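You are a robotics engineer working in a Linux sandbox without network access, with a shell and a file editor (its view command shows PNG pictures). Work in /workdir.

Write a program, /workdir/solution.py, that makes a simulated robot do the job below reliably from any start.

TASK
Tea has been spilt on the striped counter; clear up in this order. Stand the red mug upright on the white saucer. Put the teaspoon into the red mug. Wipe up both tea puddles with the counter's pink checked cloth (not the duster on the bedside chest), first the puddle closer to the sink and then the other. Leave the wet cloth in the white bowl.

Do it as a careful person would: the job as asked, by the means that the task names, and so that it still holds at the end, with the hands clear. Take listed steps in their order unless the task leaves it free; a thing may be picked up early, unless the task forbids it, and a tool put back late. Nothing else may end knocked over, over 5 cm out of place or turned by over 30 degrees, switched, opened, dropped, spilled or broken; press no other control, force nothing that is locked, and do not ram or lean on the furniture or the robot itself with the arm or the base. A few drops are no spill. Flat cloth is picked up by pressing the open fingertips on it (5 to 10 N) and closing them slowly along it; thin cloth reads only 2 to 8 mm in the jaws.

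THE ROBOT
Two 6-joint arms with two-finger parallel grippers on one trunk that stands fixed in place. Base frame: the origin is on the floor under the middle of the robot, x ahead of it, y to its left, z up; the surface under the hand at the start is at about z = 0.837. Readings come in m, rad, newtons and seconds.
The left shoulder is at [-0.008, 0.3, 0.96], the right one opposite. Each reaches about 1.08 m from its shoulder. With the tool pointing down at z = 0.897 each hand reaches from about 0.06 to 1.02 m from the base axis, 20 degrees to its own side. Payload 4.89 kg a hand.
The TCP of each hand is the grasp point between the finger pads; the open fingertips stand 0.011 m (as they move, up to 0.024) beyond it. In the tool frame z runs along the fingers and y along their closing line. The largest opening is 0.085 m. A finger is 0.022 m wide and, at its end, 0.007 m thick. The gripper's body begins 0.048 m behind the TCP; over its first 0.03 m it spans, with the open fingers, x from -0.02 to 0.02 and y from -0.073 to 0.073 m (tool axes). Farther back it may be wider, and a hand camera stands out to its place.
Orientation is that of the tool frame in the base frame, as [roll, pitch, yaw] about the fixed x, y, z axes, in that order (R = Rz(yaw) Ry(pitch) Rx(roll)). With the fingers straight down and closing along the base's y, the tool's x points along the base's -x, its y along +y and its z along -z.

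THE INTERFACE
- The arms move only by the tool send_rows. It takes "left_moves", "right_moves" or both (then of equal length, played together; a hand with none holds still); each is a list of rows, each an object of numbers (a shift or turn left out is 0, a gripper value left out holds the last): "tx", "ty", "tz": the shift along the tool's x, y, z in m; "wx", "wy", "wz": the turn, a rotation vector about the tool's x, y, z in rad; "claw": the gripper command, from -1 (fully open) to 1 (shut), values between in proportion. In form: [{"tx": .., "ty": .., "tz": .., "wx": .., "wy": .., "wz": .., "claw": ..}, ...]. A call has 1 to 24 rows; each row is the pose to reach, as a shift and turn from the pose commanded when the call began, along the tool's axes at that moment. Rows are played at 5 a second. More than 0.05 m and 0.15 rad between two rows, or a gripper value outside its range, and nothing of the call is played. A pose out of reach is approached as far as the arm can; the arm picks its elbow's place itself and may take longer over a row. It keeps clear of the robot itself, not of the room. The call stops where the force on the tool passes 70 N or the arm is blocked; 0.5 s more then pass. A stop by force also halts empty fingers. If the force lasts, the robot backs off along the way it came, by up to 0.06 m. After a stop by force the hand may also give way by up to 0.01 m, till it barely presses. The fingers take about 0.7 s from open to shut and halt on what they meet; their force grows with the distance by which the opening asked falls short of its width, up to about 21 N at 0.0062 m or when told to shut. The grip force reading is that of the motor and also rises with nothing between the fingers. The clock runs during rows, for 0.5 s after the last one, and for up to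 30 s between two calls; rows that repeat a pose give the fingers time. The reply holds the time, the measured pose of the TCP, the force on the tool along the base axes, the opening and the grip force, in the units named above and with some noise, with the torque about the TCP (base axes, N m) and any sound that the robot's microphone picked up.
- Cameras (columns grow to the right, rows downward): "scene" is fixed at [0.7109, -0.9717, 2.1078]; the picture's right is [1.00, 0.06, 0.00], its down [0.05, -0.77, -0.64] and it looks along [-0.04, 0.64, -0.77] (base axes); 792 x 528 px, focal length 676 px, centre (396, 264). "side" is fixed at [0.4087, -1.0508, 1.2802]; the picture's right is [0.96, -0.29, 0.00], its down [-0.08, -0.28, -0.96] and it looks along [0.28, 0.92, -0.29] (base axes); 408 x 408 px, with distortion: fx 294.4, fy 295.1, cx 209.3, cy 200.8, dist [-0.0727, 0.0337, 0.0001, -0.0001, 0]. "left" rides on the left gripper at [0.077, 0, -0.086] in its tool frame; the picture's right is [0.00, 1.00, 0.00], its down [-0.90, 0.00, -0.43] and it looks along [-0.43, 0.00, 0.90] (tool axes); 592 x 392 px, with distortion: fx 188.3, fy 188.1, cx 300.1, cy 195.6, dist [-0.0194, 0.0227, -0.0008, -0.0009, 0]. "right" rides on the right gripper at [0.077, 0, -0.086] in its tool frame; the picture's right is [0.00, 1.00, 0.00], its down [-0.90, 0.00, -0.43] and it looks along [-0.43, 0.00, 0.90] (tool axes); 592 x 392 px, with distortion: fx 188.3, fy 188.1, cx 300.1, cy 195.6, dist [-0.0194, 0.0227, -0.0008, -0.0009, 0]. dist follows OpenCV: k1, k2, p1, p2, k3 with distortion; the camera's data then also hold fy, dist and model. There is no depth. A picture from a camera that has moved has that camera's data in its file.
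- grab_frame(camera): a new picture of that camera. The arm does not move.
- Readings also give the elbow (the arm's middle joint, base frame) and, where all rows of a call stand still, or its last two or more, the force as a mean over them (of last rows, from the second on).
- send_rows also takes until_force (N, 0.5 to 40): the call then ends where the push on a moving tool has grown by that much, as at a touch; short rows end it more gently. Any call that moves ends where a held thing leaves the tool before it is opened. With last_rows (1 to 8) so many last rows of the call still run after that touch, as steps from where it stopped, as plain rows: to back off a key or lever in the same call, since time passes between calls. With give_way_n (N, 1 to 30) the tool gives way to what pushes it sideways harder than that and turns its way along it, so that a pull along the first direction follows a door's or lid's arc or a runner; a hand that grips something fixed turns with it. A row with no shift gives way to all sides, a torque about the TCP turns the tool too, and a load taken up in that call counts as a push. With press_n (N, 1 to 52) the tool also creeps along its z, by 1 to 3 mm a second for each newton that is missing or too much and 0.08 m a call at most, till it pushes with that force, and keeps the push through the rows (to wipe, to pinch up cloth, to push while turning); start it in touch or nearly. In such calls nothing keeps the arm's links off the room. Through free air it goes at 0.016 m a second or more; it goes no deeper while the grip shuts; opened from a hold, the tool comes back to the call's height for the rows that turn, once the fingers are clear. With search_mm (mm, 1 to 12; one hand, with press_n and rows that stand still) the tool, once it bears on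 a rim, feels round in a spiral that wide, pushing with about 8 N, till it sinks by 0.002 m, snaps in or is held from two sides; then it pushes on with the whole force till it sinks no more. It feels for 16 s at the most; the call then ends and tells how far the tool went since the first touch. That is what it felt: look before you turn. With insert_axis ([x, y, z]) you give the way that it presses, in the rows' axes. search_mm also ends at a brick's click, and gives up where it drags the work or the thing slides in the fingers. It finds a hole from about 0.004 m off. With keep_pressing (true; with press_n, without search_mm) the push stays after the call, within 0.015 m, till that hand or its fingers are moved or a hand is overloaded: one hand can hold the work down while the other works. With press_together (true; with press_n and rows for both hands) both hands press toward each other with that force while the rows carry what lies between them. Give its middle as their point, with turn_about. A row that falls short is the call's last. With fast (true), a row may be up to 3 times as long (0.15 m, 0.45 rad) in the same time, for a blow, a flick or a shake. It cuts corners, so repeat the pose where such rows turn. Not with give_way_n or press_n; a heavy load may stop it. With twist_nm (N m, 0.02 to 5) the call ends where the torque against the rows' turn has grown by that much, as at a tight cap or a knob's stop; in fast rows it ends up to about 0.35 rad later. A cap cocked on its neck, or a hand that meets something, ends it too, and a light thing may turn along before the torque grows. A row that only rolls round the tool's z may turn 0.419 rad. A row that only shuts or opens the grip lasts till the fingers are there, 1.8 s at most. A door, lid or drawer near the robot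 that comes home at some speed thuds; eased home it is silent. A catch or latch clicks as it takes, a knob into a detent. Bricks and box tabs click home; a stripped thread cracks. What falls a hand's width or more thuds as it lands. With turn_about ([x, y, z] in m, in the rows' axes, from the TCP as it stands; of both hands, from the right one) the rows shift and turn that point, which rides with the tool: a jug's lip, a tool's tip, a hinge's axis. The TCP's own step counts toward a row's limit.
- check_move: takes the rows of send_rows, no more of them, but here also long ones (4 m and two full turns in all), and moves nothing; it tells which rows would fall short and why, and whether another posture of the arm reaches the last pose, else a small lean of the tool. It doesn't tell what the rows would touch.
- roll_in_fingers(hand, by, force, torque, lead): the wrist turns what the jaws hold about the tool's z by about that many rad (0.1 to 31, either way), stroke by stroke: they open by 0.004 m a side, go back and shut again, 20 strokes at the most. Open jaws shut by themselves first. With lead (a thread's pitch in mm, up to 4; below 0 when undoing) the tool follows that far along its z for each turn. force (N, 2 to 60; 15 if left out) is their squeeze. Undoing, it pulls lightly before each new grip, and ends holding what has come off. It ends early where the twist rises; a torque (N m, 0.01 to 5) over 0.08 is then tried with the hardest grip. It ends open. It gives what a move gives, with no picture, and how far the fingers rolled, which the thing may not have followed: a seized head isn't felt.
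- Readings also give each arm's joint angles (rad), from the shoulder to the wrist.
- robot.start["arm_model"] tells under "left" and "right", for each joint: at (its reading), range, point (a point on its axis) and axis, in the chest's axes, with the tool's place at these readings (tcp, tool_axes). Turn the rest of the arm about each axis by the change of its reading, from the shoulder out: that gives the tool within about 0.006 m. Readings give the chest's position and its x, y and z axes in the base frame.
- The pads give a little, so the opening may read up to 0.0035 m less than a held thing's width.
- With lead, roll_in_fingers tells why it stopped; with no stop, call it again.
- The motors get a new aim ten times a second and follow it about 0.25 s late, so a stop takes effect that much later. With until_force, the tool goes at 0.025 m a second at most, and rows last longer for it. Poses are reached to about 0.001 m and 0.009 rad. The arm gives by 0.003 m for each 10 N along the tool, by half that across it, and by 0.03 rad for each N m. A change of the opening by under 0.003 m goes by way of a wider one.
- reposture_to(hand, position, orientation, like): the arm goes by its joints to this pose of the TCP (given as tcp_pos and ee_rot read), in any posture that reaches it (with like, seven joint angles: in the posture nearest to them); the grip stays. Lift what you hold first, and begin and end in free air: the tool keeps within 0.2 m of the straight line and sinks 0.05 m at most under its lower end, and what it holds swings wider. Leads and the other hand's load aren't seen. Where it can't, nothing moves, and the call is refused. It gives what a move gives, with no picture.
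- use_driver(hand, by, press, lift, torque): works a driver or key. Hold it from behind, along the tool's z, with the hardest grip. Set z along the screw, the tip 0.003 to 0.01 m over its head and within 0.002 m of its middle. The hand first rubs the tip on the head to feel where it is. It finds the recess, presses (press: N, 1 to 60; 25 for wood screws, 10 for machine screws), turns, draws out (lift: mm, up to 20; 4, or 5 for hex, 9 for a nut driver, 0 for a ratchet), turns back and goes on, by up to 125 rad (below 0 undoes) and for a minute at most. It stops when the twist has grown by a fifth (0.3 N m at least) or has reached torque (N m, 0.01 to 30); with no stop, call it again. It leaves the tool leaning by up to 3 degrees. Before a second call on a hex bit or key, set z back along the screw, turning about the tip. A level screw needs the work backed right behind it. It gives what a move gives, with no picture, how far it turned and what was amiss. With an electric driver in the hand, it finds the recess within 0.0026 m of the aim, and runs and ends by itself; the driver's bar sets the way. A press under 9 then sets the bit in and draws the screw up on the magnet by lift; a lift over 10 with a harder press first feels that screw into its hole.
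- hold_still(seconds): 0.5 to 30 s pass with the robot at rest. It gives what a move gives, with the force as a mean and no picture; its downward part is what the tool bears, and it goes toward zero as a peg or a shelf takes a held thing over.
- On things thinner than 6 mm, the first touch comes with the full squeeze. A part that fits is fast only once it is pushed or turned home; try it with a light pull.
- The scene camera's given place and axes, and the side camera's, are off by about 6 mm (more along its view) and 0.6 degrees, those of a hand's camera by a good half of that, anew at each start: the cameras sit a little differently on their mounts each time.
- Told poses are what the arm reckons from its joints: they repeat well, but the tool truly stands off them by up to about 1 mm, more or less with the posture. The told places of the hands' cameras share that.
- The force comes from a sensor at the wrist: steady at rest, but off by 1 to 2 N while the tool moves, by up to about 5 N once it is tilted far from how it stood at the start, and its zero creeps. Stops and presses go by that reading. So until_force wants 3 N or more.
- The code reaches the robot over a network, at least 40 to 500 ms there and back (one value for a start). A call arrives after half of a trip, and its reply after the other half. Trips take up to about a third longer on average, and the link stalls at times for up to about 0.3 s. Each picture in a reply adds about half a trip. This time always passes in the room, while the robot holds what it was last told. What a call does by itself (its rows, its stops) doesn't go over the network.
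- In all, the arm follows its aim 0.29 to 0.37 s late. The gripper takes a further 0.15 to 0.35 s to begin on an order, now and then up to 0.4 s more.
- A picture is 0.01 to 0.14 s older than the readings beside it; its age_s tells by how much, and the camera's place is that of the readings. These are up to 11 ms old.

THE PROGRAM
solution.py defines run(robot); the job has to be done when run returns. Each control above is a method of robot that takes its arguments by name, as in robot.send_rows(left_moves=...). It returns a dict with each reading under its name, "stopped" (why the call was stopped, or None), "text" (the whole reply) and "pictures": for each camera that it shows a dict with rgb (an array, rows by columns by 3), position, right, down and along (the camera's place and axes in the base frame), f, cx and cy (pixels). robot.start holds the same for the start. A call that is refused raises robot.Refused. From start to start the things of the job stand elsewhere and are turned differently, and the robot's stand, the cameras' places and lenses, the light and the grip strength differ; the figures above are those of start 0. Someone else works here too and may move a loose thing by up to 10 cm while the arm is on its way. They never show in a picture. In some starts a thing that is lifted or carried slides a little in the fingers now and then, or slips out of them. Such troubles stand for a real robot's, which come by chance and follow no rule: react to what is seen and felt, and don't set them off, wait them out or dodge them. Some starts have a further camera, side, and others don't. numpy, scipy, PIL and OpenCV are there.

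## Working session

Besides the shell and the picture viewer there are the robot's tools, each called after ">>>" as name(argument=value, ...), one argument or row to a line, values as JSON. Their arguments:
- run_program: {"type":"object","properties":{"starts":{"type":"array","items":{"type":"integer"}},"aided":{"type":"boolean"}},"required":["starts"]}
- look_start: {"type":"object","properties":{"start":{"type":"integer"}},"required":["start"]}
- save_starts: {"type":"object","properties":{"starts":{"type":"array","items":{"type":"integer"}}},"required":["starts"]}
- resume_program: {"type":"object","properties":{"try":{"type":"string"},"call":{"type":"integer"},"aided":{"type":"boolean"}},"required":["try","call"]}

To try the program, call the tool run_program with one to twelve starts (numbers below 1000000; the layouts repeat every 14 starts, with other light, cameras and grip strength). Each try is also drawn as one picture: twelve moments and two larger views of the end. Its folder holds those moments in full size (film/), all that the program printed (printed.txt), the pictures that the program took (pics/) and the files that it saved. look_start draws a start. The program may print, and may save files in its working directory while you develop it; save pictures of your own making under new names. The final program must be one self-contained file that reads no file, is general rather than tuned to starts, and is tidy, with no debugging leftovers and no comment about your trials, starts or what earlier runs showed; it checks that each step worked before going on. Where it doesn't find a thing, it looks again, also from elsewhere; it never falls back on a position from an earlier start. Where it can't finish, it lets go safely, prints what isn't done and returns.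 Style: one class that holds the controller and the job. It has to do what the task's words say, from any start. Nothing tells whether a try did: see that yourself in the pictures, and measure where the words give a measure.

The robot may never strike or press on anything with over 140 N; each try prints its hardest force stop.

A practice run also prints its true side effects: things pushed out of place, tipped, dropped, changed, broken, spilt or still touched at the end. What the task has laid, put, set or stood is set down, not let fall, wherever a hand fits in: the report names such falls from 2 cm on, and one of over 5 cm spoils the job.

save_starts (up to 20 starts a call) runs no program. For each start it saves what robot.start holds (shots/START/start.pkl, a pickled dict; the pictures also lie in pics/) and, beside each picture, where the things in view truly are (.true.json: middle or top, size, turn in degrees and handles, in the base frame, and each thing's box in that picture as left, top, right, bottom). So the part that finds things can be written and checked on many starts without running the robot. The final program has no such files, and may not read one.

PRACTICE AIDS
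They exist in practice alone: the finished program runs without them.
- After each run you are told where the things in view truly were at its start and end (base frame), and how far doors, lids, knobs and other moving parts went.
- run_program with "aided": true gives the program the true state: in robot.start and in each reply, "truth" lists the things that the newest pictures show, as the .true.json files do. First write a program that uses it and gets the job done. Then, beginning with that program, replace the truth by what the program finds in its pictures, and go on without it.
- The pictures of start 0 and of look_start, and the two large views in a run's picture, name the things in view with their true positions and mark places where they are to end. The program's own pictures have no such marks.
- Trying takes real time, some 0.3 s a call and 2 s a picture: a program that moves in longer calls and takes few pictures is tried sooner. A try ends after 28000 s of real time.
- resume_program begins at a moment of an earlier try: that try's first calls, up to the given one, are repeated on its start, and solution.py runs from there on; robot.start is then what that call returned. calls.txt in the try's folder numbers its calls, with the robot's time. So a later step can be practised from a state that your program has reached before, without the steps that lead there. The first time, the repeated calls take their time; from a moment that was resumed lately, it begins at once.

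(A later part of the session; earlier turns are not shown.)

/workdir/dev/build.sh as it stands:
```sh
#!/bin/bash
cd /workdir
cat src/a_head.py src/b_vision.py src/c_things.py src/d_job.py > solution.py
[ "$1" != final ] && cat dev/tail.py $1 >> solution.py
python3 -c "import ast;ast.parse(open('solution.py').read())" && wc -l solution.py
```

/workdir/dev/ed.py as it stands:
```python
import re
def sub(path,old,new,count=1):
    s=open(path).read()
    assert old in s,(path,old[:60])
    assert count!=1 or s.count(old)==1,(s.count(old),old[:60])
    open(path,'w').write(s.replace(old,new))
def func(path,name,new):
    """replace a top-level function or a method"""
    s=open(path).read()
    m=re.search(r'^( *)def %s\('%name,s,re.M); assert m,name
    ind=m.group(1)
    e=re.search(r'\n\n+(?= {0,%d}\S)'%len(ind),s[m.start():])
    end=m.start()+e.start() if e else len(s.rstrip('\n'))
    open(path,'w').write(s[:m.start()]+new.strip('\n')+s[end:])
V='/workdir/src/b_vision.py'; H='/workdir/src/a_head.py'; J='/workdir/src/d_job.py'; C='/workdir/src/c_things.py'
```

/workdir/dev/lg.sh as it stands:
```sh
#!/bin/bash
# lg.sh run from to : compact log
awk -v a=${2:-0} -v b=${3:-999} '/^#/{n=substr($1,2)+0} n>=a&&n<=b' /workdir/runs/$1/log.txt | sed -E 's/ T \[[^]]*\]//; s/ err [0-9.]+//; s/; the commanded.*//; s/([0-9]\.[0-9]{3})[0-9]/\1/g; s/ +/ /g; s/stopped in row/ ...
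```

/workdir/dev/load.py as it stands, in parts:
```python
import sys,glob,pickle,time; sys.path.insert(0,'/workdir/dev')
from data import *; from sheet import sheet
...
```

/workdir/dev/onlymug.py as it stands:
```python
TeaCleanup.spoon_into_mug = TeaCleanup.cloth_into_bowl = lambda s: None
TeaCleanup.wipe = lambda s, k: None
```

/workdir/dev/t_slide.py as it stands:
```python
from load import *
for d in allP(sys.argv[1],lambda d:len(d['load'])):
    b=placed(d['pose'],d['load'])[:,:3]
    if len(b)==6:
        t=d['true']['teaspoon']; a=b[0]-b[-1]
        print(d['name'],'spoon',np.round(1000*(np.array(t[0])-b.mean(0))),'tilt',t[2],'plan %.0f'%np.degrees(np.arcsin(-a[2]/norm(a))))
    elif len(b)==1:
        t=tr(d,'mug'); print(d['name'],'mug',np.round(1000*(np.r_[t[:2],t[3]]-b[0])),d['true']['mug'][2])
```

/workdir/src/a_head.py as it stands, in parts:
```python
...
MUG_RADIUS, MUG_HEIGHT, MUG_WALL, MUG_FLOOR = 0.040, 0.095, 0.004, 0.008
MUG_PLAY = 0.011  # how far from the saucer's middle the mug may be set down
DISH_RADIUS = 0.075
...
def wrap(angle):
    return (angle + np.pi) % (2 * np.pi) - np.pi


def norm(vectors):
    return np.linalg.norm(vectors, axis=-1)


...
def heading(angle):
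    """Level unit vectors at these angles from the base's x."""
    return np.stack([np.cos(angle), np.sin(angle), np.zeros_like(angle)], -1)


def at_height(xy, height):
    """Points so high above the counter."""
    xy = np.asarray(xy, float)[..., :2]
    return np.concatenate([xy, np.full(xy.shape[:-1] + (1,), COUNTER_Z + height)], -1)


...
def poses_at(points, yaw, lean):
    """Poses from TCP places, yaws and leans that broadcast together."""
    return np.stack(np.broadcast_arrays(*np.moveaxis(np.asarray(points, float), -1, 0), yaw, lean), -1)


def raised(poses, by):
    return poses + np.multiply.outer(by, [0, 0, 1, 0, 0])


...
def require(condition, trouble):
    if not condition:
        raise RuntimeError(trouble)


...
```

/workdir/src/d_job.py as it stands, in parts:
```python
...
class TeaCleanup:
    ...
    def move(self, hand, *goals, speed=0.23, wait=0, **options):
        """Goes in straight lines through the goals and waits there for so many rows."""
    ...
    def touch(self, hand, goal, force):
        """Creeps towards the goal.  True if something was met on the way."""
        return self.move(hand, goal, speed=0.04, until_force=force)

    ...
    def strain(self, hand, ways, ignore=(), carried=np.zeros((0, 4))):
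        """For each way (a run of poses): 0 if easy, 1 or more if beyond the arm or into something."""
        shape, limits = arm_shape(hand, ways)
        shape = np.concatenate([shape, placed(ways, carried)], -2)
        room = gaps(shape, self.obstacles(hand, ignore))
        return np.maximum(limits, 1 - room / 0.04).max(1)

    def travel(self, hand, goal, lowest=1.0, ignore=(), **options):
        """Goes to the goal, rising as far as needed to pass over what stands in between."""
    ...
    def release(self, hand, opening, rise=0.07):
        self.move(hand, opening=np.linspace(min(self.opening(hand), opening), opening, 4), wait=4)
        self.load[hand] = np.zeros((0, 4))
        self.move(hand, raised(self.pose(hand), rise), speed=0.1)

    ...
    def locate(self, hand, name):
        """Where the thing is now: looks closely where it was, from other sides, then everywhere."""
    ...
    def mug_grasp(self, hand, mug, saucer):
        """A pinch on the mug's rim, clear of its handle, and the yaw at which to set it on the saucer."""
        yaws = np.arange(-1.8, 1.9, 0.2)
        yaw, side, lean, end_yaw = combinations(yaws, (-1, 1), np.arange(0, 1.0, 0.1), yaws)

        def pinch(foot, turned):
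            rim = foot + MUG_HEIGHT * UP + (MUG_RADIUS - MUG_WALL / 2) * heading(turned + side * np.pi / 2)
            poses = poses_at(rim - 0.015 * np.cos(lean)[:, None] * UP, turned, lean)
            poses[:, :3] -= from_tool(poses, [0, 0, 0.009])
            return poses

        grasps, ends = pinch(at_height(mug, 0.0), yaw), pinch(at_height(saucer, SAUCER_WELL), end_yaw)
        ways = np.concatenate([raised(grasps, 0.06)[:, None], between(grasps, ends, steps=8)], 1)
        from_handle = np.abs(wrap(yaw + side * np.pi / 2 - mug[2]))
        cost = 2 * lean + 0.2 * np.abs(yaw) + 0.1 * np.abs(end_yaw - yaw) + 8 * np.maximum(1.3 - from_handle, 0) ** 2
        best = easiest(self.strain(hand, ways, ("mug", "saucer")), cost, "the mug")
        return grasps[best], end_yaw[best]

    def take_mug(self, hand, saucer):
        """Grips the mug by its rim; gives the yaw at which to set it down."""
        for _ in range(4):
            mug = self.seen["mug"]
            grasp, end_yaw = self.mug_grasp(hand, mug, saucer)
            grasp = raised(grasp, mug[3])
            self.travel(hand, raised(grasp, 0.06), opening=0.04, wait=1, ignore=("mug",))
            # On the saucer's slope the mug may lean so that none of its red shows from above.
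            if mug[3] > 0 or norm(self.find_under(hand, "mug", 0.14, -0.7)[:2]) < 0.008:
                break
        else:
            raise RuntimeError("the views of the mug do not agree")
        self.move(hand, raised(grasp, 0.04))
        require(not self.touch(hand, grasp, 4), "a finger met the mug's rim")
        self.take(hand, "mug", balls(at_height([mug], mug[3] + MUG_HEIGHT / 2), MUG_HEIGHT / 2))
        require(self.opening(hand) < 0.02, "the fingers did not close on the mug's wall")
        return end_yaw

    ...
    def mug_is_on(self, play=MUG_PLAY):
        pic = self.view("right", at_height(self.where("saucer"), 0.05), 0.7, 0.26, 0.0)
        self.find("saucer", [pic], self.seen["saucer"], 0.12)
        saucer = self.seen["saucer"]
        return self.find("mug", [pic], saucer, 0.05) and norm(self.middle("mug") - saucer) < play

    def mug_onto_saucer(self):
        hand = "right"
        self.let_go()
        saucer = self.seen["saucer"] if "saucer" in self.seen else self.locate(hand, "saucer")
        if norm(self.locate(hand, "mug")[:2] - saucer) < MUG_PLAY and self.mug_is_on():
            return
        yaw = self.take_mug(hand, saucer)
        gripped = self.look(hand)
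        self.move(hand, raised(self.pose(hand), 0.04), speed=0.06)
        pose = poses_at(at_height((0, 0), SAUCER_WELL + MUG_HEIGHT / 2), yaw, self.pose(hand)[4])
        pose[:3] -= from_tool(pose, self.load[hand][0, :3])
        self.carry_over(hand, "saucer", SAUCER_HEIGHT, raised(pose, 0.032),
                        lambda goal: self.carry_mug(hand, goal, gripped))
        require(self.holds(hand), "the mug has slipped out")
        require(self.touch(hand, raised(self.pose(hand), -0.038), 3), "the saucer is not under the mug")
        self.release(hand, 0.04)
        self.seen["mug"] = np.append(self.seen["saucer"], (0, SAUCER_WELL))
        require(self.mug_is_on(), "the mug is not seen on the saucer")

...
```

View /workdir/runs/021_start17/film.png

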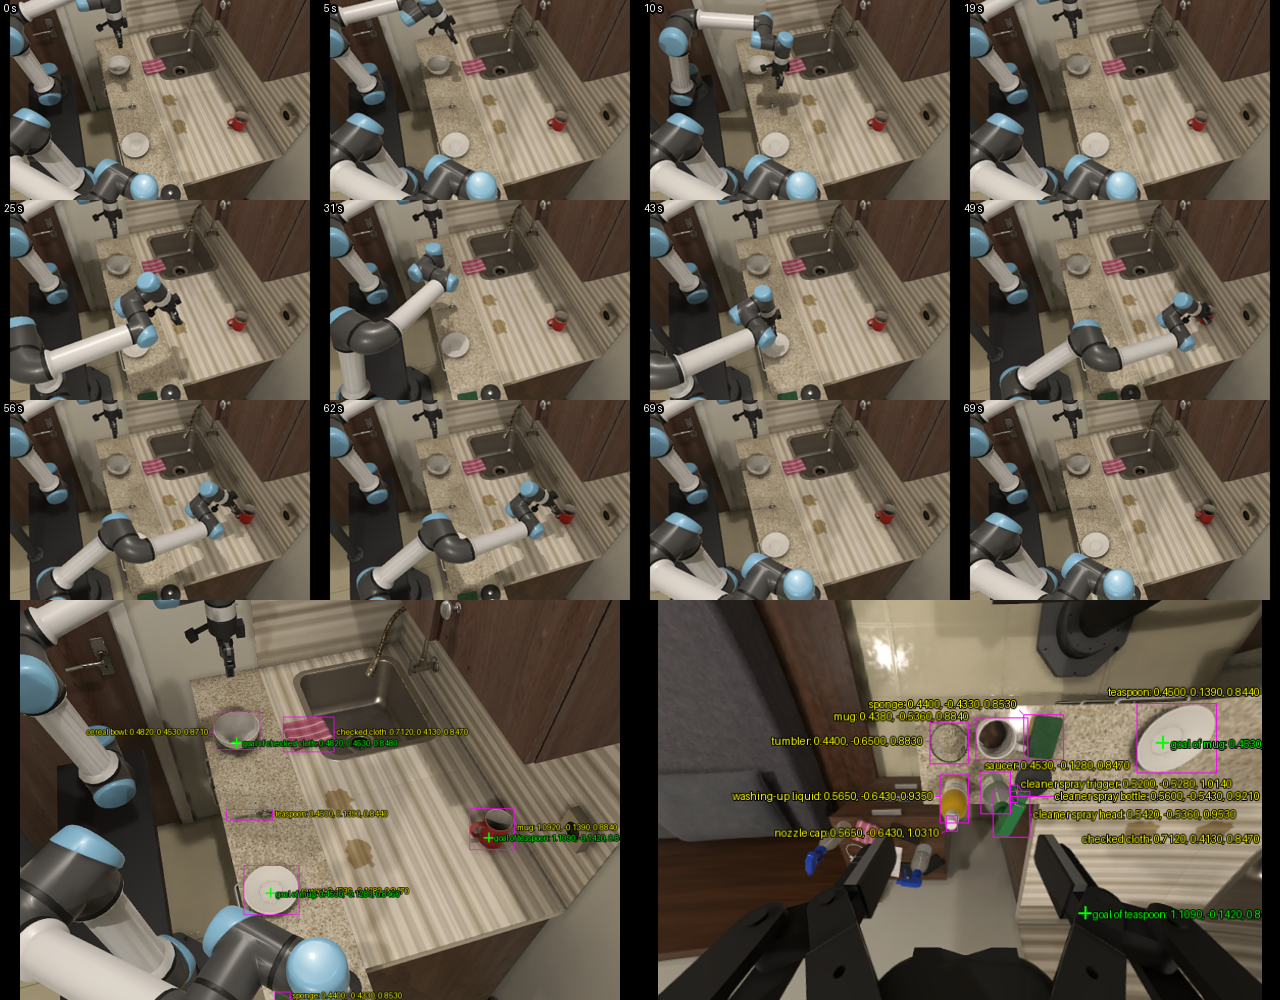

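```bash
cd /workdir/dev; cat > /tmp/e.py <<'E'
import sys; sys.path.insert(0,'/workdir/dev')
from ed import *
sub(J,'''    def take_mug(self, hand, saucer):
        """Grips the mug by its rim; gives the yaw at which to set it down."""
        for _ in range(4):
            mug = self.seen["mug"]
            grasp, end_yaw = self.mug_grasp(hand, mug, saucer)
            grasp = raised(grasp, mug[3])
''','''    def draw_mug_nearer(self, hand, mug):
        """Pulls the mug along the counter by its handle, if that is on the near side."""
        yaw = wrap(2 * mug[2]) / 2
        back = np.append(-heading(yaw), (0, 0))
        grasp = poses_at(at_height(mug, 0.068), yaw, 0.8) + (MUG_RADIUS + 0.038) * back
        require(self.strain(hand, grasp[None, None], ("mug",))[0] < 1, "the mug's handle is out of reach")
        self.travel(hand, grasp + 0.04 * back, opening=0.06, ignore=("mug",))
        self.touch(hand, grasp, 4)
        self.move(hand, opening=0.0, wait=2)
        self.move(hand, grasp + 0.08 * back, speed=0.05)
        self.release(hand, 0.06)

    def take_mug(self, hand):
        """Grips the mug by its rim; gives the yaw at which to set it down."""
        for _ in range(4):
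            mug = self.seen["mug"]
            try:
                grasp, end_yaw = self.mug_grasp(hand, mug, self.seen["saucer"])
            except RuntimeError:
                if norm(mug[:2]) > 1.0:
                    self.draw_mug_nearer(hand, mug)
                raise
''')
sub(J,'grasps, ends = pinch(at_height(mug, 0.0), yaw)','grasps, ends = pinch(at_height(mug, mug[3]), yaw)')
sub(J,'''        if norm(self.locate(hand, "mug")[:2] - saucer) < MUG_PLAY and self.mug_is_on():
            return
        yaw = self.take_mug(hand, saucer)
''','''        if norm(self.locate(hand, "mug")[:2] - saucer) < DISH_RADIUS and self.mug_is_on():
            return
        yaw = self.take_mug(hand)
''')
E
python3 /tmp/e.py; ./build.sh dev/onlymug.py; cd ..; W=150 dev/lg.sh 021_start112 25 34 | grep -v "TRUE checked\|TRUE cereal\|TRUE teasp";  W=150 dev/lg.sh 021_start26 25 34 | grep -v "TRUE checked\|TRUE cereal\|TRUE teasp"; grep -h SHIFT runs/021*/log.txt | awk '{print $2}' | sort -n | tail -22 | tr '\n' ' '
```

```text
1192 solution.py
#25 45.1 r travel<view<locate [ 0.906 -0.420 1.040 -0.002 0.443 ] F [-0.6, 0.0, 0.0] o 0.085 0.1 
#26 look right
 find mug [ 0.965 -0.418 1.885 0. ] ERR [ 1.1 -0.2] -1 deg
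#27 47.6 r travel<take_mug<mug_onto_saucer [ 0.948 -0.451 0.986 -0.397 0.201 ] F [-0.3, -0.2, 0.0] o 0.04 0.1 
#28 look right
 TRUE mug [0.859, -0.418, 0.884] 116.0 0
 find mug None 
#29 49.1 r find_under<take_mug<mug_onto_saucer [ 0.909 -0.436 1.046 -0.397 0.203 ] F [0.1, 0.2, 0.1] o 0.04 0.1 
#30 look right
 find mug [ 0.811 -0.39 2.722 0. ] ERR [-55.4 44.2] 40 deg
#31 51.6 r travel<take_mug<mug_onto_saucer [ 0.811 -0.428 0.986 -0.003 -0. ] F [0.1, -0.2, 0.3] o 0.04 0.0 
#32 look right
 find mug None 
#33 53.3 r find_under<take_mug<mug_onto_saucer [ 0.769 -0.427 1.045 -0.005 -0. ] F [0.0, -0.2, 0.2] o 0.04 0.0 
#34 look right
 find mug None 
#25 51.9 r travel<view<locate [ 0.689 -0.329 1.041 0.004 0.449 ] F [0.0, -0.7, -1.0] o 0.085 0.0 
#26 look right
 find mug [ 0.750 -0.325 -0.977 0. ] ERR [1.2 0.2] 2 deg
#27 55.0 r travel<take_mug<mug_onto_saucer [ 0.750 -0.287 0.986 -0.003 -0.002 ] F [0.0, -0.6, 0.6] o 0.040 0.1 
#28 look right
 TRUE mug [0.807, -0.299, 0.884] -57.0 0
 find mug None 
#29 57.0 r find_under<take_mug<mug_onto_saucer [ 0.708 -0.287 1.046 -0.003 0.002 ] F [0.1, -0.3, 0.2] o 0.040 0.1 
#30 look right
 find mug None 
#31 59.1 r find_under<take_mug<mug_onto_saucer [ 0.674 -0.287 1.096 -0.003 -0.005 ] F [0.2, 0.1, 0.4] o 0.040 0.0 
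#32 look right
 find mug None 
Trying to stand the mug on the saucer: the mug is no longer under the hand
#33 62.6 r rest<travel<survey [ 0.449 -0.619 1.251 -0.003 0.002 ] F [0.2, 0.0, 0.1] o 0.084 0.0 
#34 63.9 l travel<survey<where [ 0.479 0.369 1.230 0.000 -0.045 ] F [-0.3, -0.1, -0.5] o 0.085 0.0 
0.002 0.002 0.003 0.003 0.003 0.003 0.004 0.004 0.005 0.005 0.005 0.005 0.006 0.006 0.008 0.008 0.016 0.031 0.139 0.150 0.163 0.936 
```

>>> run_program(
  starts=[17,20],
  aided=true,
)

```text
start 17: the program ran to its end; ended at 96 s after 75 calls; force stops 0; side effects: none; picture: runs/022_start17/film.png
truly, at the start (base frame, m): mug middle [1.028, -0.17, 0.884], turned 171.0 degrees; saucer middle [0.453, -0.128, 0.847], turned 138.0 degrees; teaspoon middle [0.45, 0.139, 0.844], turned -9.0 degrees; checked cloth middle [0.712, 0.413, 0.847], its own corners [[0.641, 0.363, 0.848], [0.637, 0.445, 0.842], [0.637, 0.447, 0.855], [0.634, 0.38, 0.852]], 19% lying open; cereal bowl middle [0.482, 0.453, 0.871], turned -131.0 degrees; cleaner spray trigger middle [0.52, -0.528, 1.014], turned to -0.0 degrees (shut 0.0, open 22.0); cleaner spray head middle [0.542, -0.536, 0.953], turned -20.0 degrees; nozzle cap middle [0.565, -0.643, 1.031], turned -110.0 degrees; mug middle [0.438, -0.536, 0.884], turned 70.0 degrees; washing-up liquid middle [0.565, -0.643, 0.935], turned -110.0 degrees; cleaner spray bottle middle [0.56, -0.543, 0.921], turned -20.0 degrees; tumbler middle [0.44, -0.65, 0.883], turned -90.0 degrees; sponge middle [0.44, -0.433, 0.853]; sink plug middle [0.555, -0.433, 0.851], turned -90.0 degrees
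truly, at the end (base frame, m): mug middle [0.435, -0.129, 0.891], turned 172.0 degrees; saucer middle [0.453, -0.128, 0.847], turned 138.0 degrees; teaspoon middle [0.45, 0.139, 0.844], turned -9.0 degrees; checked cloth middle [0.712, 0.413, 0.847], its own corners [[0.641, 0.363, 0.848], [0.637, 0.445, 0.842], [0.637, 0.447, 0.855], [0.634, 0.38, 0.852]], 19% lying open; cereal bowl middle [0.482, 0.453, 0.871], turned -131.0 degrees; nozzle cap middle [0.565, -0.643, 1.031], turned -110.0 degrees; cleaner spray head middle [0.542, -0.536, 0.953], turned -20.0 degrees; cleaner spray trigger middle [0.52, -0.528, 1.014], turned to -0.0 degrees (shut 0.0, open 22.0); washing-up liquid middle [0.565, -0.643, 0.935], turned -110.0 degrees; cleaner spray bottle middle [0.56, -0.543, 0.921], turned -20.0 degrees; mug middle [0.438, -0.536, 0.884], turned 70.0 degrees; tumbler middle [0.44, -0.65, 0.883], turned -90.0 degrees; sponge middle [0.44, -0.433, 0.853]
truly, parts that move: cleaner spray trigger turns from 0 (shut) to 22 (open) degrees: -0 at the start, -0 to -0 on the way, -0 at the end; top counter drawer slides from 0 (shut) to 380 (open) mm: 0 at the start, 0 to 0 on the way, 0 at the end
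All done.

start 20: the program ran to its end; ended at 91 s after 69 calls; force stops 0; side effects: none; picture: runs/022_start20/film.png
truly, at the start (base frame, m): mug middle [0.838, -0.072, 0.884], turned 52.0 degrees; saucer middle [0.472, -0.368, 0.847], turned -164.0 degrees; teaspoon middle [0.533, -0.094, 0.844], turned 74.0 degrees; checked cloth middle [0.662, 0.313, 0.847], its own corners [[0.591, 0.263, 0.848], [0.587, 0.345, 0.842], [0.587, 0.347, 0.855], [0.584, 0.28, 0.852]], 19% lying open; cereal bowl middle [0.423, 0.374, 0.871], turned -43.0 degrees; cleaner spray trigger middle [0.47, -0.624, 1.014], turned to -0.0 degrees (shut 0.0, open 22.0); cleaner spray head middle [0.492, -0.632, 0.953], turned -20.0 degrees; sink plug middle [0.505, -0.528, 0.851], turned -90.0 degrees; sponge middle [0.39, -0.528, 0.853]
truly, at the end (base frame, m): mug middle [0.484, -0.359, 0.891], turned 52.0 degrees; saucer middle [0.472, -0.368, 0.847], turned -164.0 degrees; teaspoon middle [0.533, -0.094, 0.844], turned 74.0 degrees; checked cloth middle [0.662, 0.313, 0.847], its own corners [[0.591, 0.263, 0.848], [0.587, 0.345, 0.842], [0.587, 0.347, 0.855], [0.584, 0.28, 0.852]], 19% lying open; cereal bowl middle [0.423, 0.374, 0.871], turned -43.0 degrees; cleaner spray head middle [0.492, -0.632, 0.953], turned -20.0 degrees; cleaner spray trigger middle [0.47, -0.624, 1.014], turned to -0.0 degrees (shut 0.0, open 22.0); nozzle cap middle [0.515, -0.738, 1.031], turned -110.0 degrees; cleaner spray bottle middle [0.51, -0.638, 0.921], turned -20.0 degrees; washing-up liquid middle [0.515, -0.738, 0.935], turned -110.0 degrees; mug middle [0.388, -0.631, 0.884], turned 70.0 degrees; tumbler middle [0.39, -0.745, 0.883], turned -90.0 degrees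; sponge middle [0.39, -0.528, 0.853]; sink plug middle [0.505, -0.528, 0.851], turned -90.0 degrees
truly, parts that move: cleaner spray trigger turns from 0 (shut) to 22 (open) degrees: -0 at the start, -0 to -0 on the way, -0 at the end; tap nozzle turns from 0 (shut) to 28 (open) degrees: -0 at the start, -0 to -0 on the way, -0 at the end; top counter drawer slides from 0 (shut) to 380 (open) mm: 0 at the start, 0 to 0 on the way, 0 at the end
All done.
```

```bash
cd /workdir; W=150 dev/lg.sh 022_start17 25 38 | grep -v "TRUE checked\|TRUE cereal\|TRUE teasp"; grep -h "SHIFT" runs/022_start20/log.txt | tr -d '\n'; cd dev; python3 t_slide.py '022_start20' | cut -d' ' -f2,4- | tr '\n' '|'
```

```text
#25 47.1 r travel<view<locate [ 0.973 -0.180 1.035 -0.004 0.551 ] F [0.6, -0.1, 1.2] o 0.085 0.1 
#26 look right
 find mug [ 1.047 -0.172 3.002 0. ] ERR [1.8 0.6] 1 deg
#27 49.4 r travel<take_mug<mug_onto_saucer [ 1.042 -0.21 0.988 0.001 0.7 ] F [0.9, -0.4, 1.8] o 0.039 0.1 
#28 look right
 find mug [ 1.046 -0.171 2.932 0. ] ERR [1.2 1.8] -3 deg
#29 50.9 r take_mug<mug_onto_saucer [ 1.041 -0.210 0.967 0.001 0.7 ] F [0.9, -1.0, 1.3] o 0.039 0.1 
#30 53.2 r touch<take_mug<mug_onto_saucer [ 1.042 -0.209 0.927 0.001 0.698 ] F [1.0, -0.3, 1.6] o 0.039 0.1 {'until_force': 4} 
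#31 55.1 r take<take_mug<mug_onto_saucer [ 1.042 -0.209 0.927 -0.001 0.698 ] F [1.6, 0.4, 2.4] o 0.009 26.9 
#32 look right
 TRUE mug [1.028, -0.173, 0.885] 173.0 0
#33 56.9 r mug_onto_saucer [ 1.042 -0.209 0.966 -0. 0.698 ] F [1.2, 0.1, -1.7] o 0.009 26.2 
#34 57.9 r carry_mug<<lambda><carry_over [ 1.041 -0.209 0.966 0.000 0.702 ] F [1.0, -0.5, -2.0] o 0.009 27.0 
#35 look right
 TRUE mug [1.027, -0.173, 0.924] 173.0 0
 SHIFT 0.000
#36 59.3 r carry_mug<<lambda><carry_over [ 1.002 -0.207 0.966 0.000 0.698 ] F [1.4, -0.3, -1.7] o 0.009 26.5 
#37 look right
 TRUE mug [0.988, -0.171, 0.924] 173.0 0
 SHIFT 0.000
#38 60.7 r carry_mug<<lambda><carry_over [ 0.963 -0.203 0.967 0.000 0.697 ] F [1.5, -0.7, -1.5] o 0.009 26.7 
   SHIFT 0.123   SHIFT 0.127   SHIFT 0.127   SHIFT 0.126   SHIFT 0.128   SHIFT 0.128   SHIFT 0.124   SHIFT 0.126   SHIFT 0.127   SHIFT 0.134   SHIFT 0.164   SHIFT 0.204   SHIFT 0.192#32 [ 1. -2.  1.] 0|#35 [ 1. -4. -7.] 2|#37 [ 1. -3. -7.] 2|#39 [ 0. -3. -7.] 2|#41 [ 0. -3. -7.] 2|#43 [ 1. -3. -7.] 2|#45 [ 1. -4. -7.] 2|#47 [ 1. -3. -7.] 2|#49 [ 0. -3. -7.] 2|#51 [ 0. -3. -7.] 2|#53 [ 1. -3. -7.] 2|#55 [-0. -3. -8.] 2|#57 [ 0. -3. -7.] 2|#59 [ 0. -3. -7.] 2|#60 [ 0. -3. -7.] 2|
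```

>>> resume_program(
  try="021_start17",
  call=43,
  aided=true,
)

```text
start 17: the program ran to its end; ended at 184 s after 86 calls; force stops 0; side effects: none; picture: runs/023_start17/film.png
truly, at the start (base frame, m): mug middle [1.028, -0.17, 0.884], turned 171.0 degrees; saucer middle [0.453, -0.128, 0.847], turned 138.0 degrees; teaspoon middle [0.45, 0.139, 0.844], turned -9.0 degrees; checked cloth middle [0.712, 0.413, 0.847], its own corners [[0.641, 0.363, 0.848], [0.637, 0.445, 0.842], [0.637, 0.447, 0.855], [0.634, 0.38, 0.852]], 19% lying open; cereal bowl middle [0.482, 0.453, 0.871], turned -131.0 degrees; cleaner spray trigger middle [0.52, -0.528, 1.014], turned to -0.0 degrees (shut 0.0, open 22.0); cleaner spray head middle [0.542, -0.536, 0.953], turned -20.0 degrees; nozzle cap middle [0.565, -0.643, 1.031], turned -110.0 degrees; mug middle [0.438, -0.536, 0.884], turned 70.0 degrees; washing-up liquid middle [0.565, -0.643, 0.935], turned -110.0 degrees; cleaner spray bottle middle [0.56, -0.543, 0.921], turned -20.0 degrees; tumbler middle [0.44, -0.65, 0.883], turned -90.0 degrees; sponge middle [0.44, -0.433, 0.853]; sink plug middle [0.555, -0.433, 0.851], turned -90.0 degrees
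truly, at the end (base frame, m): mug middle [0.435, -0.134, 0.891], turned 180.0 degrees; saucer middle [0.453, -0.128, 0.847], turned 138.0 degrees; teaspoon middle [0.45, 0.139, 0.844], turned -9.0 degrees; checked cloth middle [0.712, 0.413, 0.847], its own corners [[0.641, 0.363, 0.848], [0.637, 0.445, 0.842], [0.637, 0.447, 0.855], [0.634, 0.38, 0.852]], 19% lying open; cereal bowl middle [0.482, 0.453, 0.871], turned -131.0 degrees; nozzle cap middle [0.565, -0.643, 1.031], turned -110.0 degrees; cleaner spray head middle [0.542, -0.536, 0.953], turned -20.0 degrees; cleaner spray trigger middle [0.52, -0.528, 1.014], turned to -0.0 degrees (shut 0.0, open 22.0); washing-up liquid middle [0.565, -0.643, 0.935], turned -110.0 degrees; cleaner spray bottle middle [0.56, -0.543, 0.921], turned -20.0 degrees; mug middle [0.438, -0.536, 0.884], turned 70.0 degrees; tumbler middle [0.44, -0.65, 0.883], turned -90.0 degrees; sponge middle [0.44, -0.433, 0.853]
truly, parts that move: cleaner spray trigger turns from 0 (shut) to 22 (open) degrees: -0 at the start, -0 to -0 on the way, -0 at the end; top counter drawer slides from 0 (shut) to 380 (open) mm: 0 at the start, 0 to 0 on the way, 0 at the end
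Trying to stand the mug on the saucer: the mug is out of reach
All done.
```

```bash
cd /workdir; W=160 dev/lg.sh 023_start17 25 42 | grep -v "TRUE checked\|TRUE cereal\|TRUE teasp"
```

```text
#25 look right
 find mug [ 1.111 -0.141 0. 0. ] ERR [1.9 1. ] -168 deg
#26 117.3 r travel<draw_mug_nearer<take_mug [ 0.994 -0.140 0.905 -0.002 0.799 ] F [0.8, -0.3, 1.7] o 0.060 0.1 
#27 119.6 r touch<draw_mug_nearer<take_mug [ 1.032 -0.141 0.904 -0.002 0.797 ] F [0.6, 0.0, 1.7] o 0.060 0.2 {'until_force': 4} 
#28 121.6 r draw_mug_nearer<take_mug<mug_onto_saucer [ 1.032 -0.142 0.904 -0.002 0.799 ] F [0.4, 0.0, 1.8] o 0.014 27.1 
#29 124.0 r draw_mug_nearer<take_mug<mug_onto_saucer [ 0.954 -0.141 0.904 -0.002 0.801 ] F [2.2, -0.8, 2.0] o 0.014 26.7 
#30 126.2 r release<draw_mug_nearer<take_mug [ 0.954 -0.141 0.904 -0.002 0.799 ] F [1.2, -0.2, 1.4] o 0.059 0.2 
#31 127.8 r release<draw_mug_nearer<take_mug [ 0.954 -0.141 0.974 -0.002 0.799 ] F [0.6, -0.6, 0.7] o 0.059 0.0 
Trying to stand the mug on the saucer: the mug is out of reach
#32 129.4 r travel<view<locate [ 1.007 -0.141 1.018 0.000 0.749 ] F [0.3, -0.3, 1.3] o 0.085 0.0 
#33 look right
 TRUE mug [1.014, -0.144, 0.884] 178.0 0
 find mug [ 1.033 -0.144 3.071 0. ] ERR [1.2 0.1] -2 deg
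#34 132.5 r travel<view<locate [ 0.975 -0.204 1.030 0.806 0.6 ] F [0.0, -0.3, 0.1] o 0.085 0.0 
#35 look right
 find mug [ 1.032 -0.143 3.071 0. ] ERR [0.3 1.4] -2 deg
#36 135.7 r travel<take_mug<mug_onto_saucer [ 1.026 -0.181 0.987 -0.001 0.698 ] F [0.8, 0.0, 1.2] o 0.040 0.0 
#37 look right
 find mug [ 1.033 -0.144 3.071 0. ] ERR [1.1 0.6] -2 deg
#38 137.0 r take_mug<mug_onto_saucer [ 1.026 -0.181 0.967 -0.001 0.7 ] F [0.3, -0.1, 1.3] o 0.040 0.2 
#39 139.4 r touch<take_mug<mug_onto_saucer [ 1.026 -0.181 0.927 -0.001 0.698 ] F [0.6, -0.3, 1.8] o 0.040 0.1 {'until_force': 4} 
#40 140.6 r take<take_mug<mug_onto_saucer [ 1.026 -0.180 0.927 -0.002 0.695 ] F [1.3, 0.5, 2.4] o 0.009 26.3 
#41 look right
 TRUE mug [1.013, -0.147, 0.885] 179.0 0
#42 142.4 r mug_onto_saucer [ 1.026 -0.181 0.966 0. 0.697 ] F [0.7, -0.1, -2.0] o 0.009 26.6 
```

```bash
cd /workdir; dev/build.sh final; awk 'length>120{print FILENAME": "FNR}' solution.py; python3 -m pyflakes solution.py 2>&1 | head; for n in $(grep -oP '(?<=def )\w+' solution.py | sort -u) $(grep -oP '^[A-Z_]+(?=[ ,])' solution.py); do c=$(grep -cw "$n" solution.py); [ $c -lt 2 ] && echo "unused $n"; done; cp solution.py dev/final_v2.py
```

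```text
1125 solution.py
python3.13: No module named pyflakes
unused __init__
```

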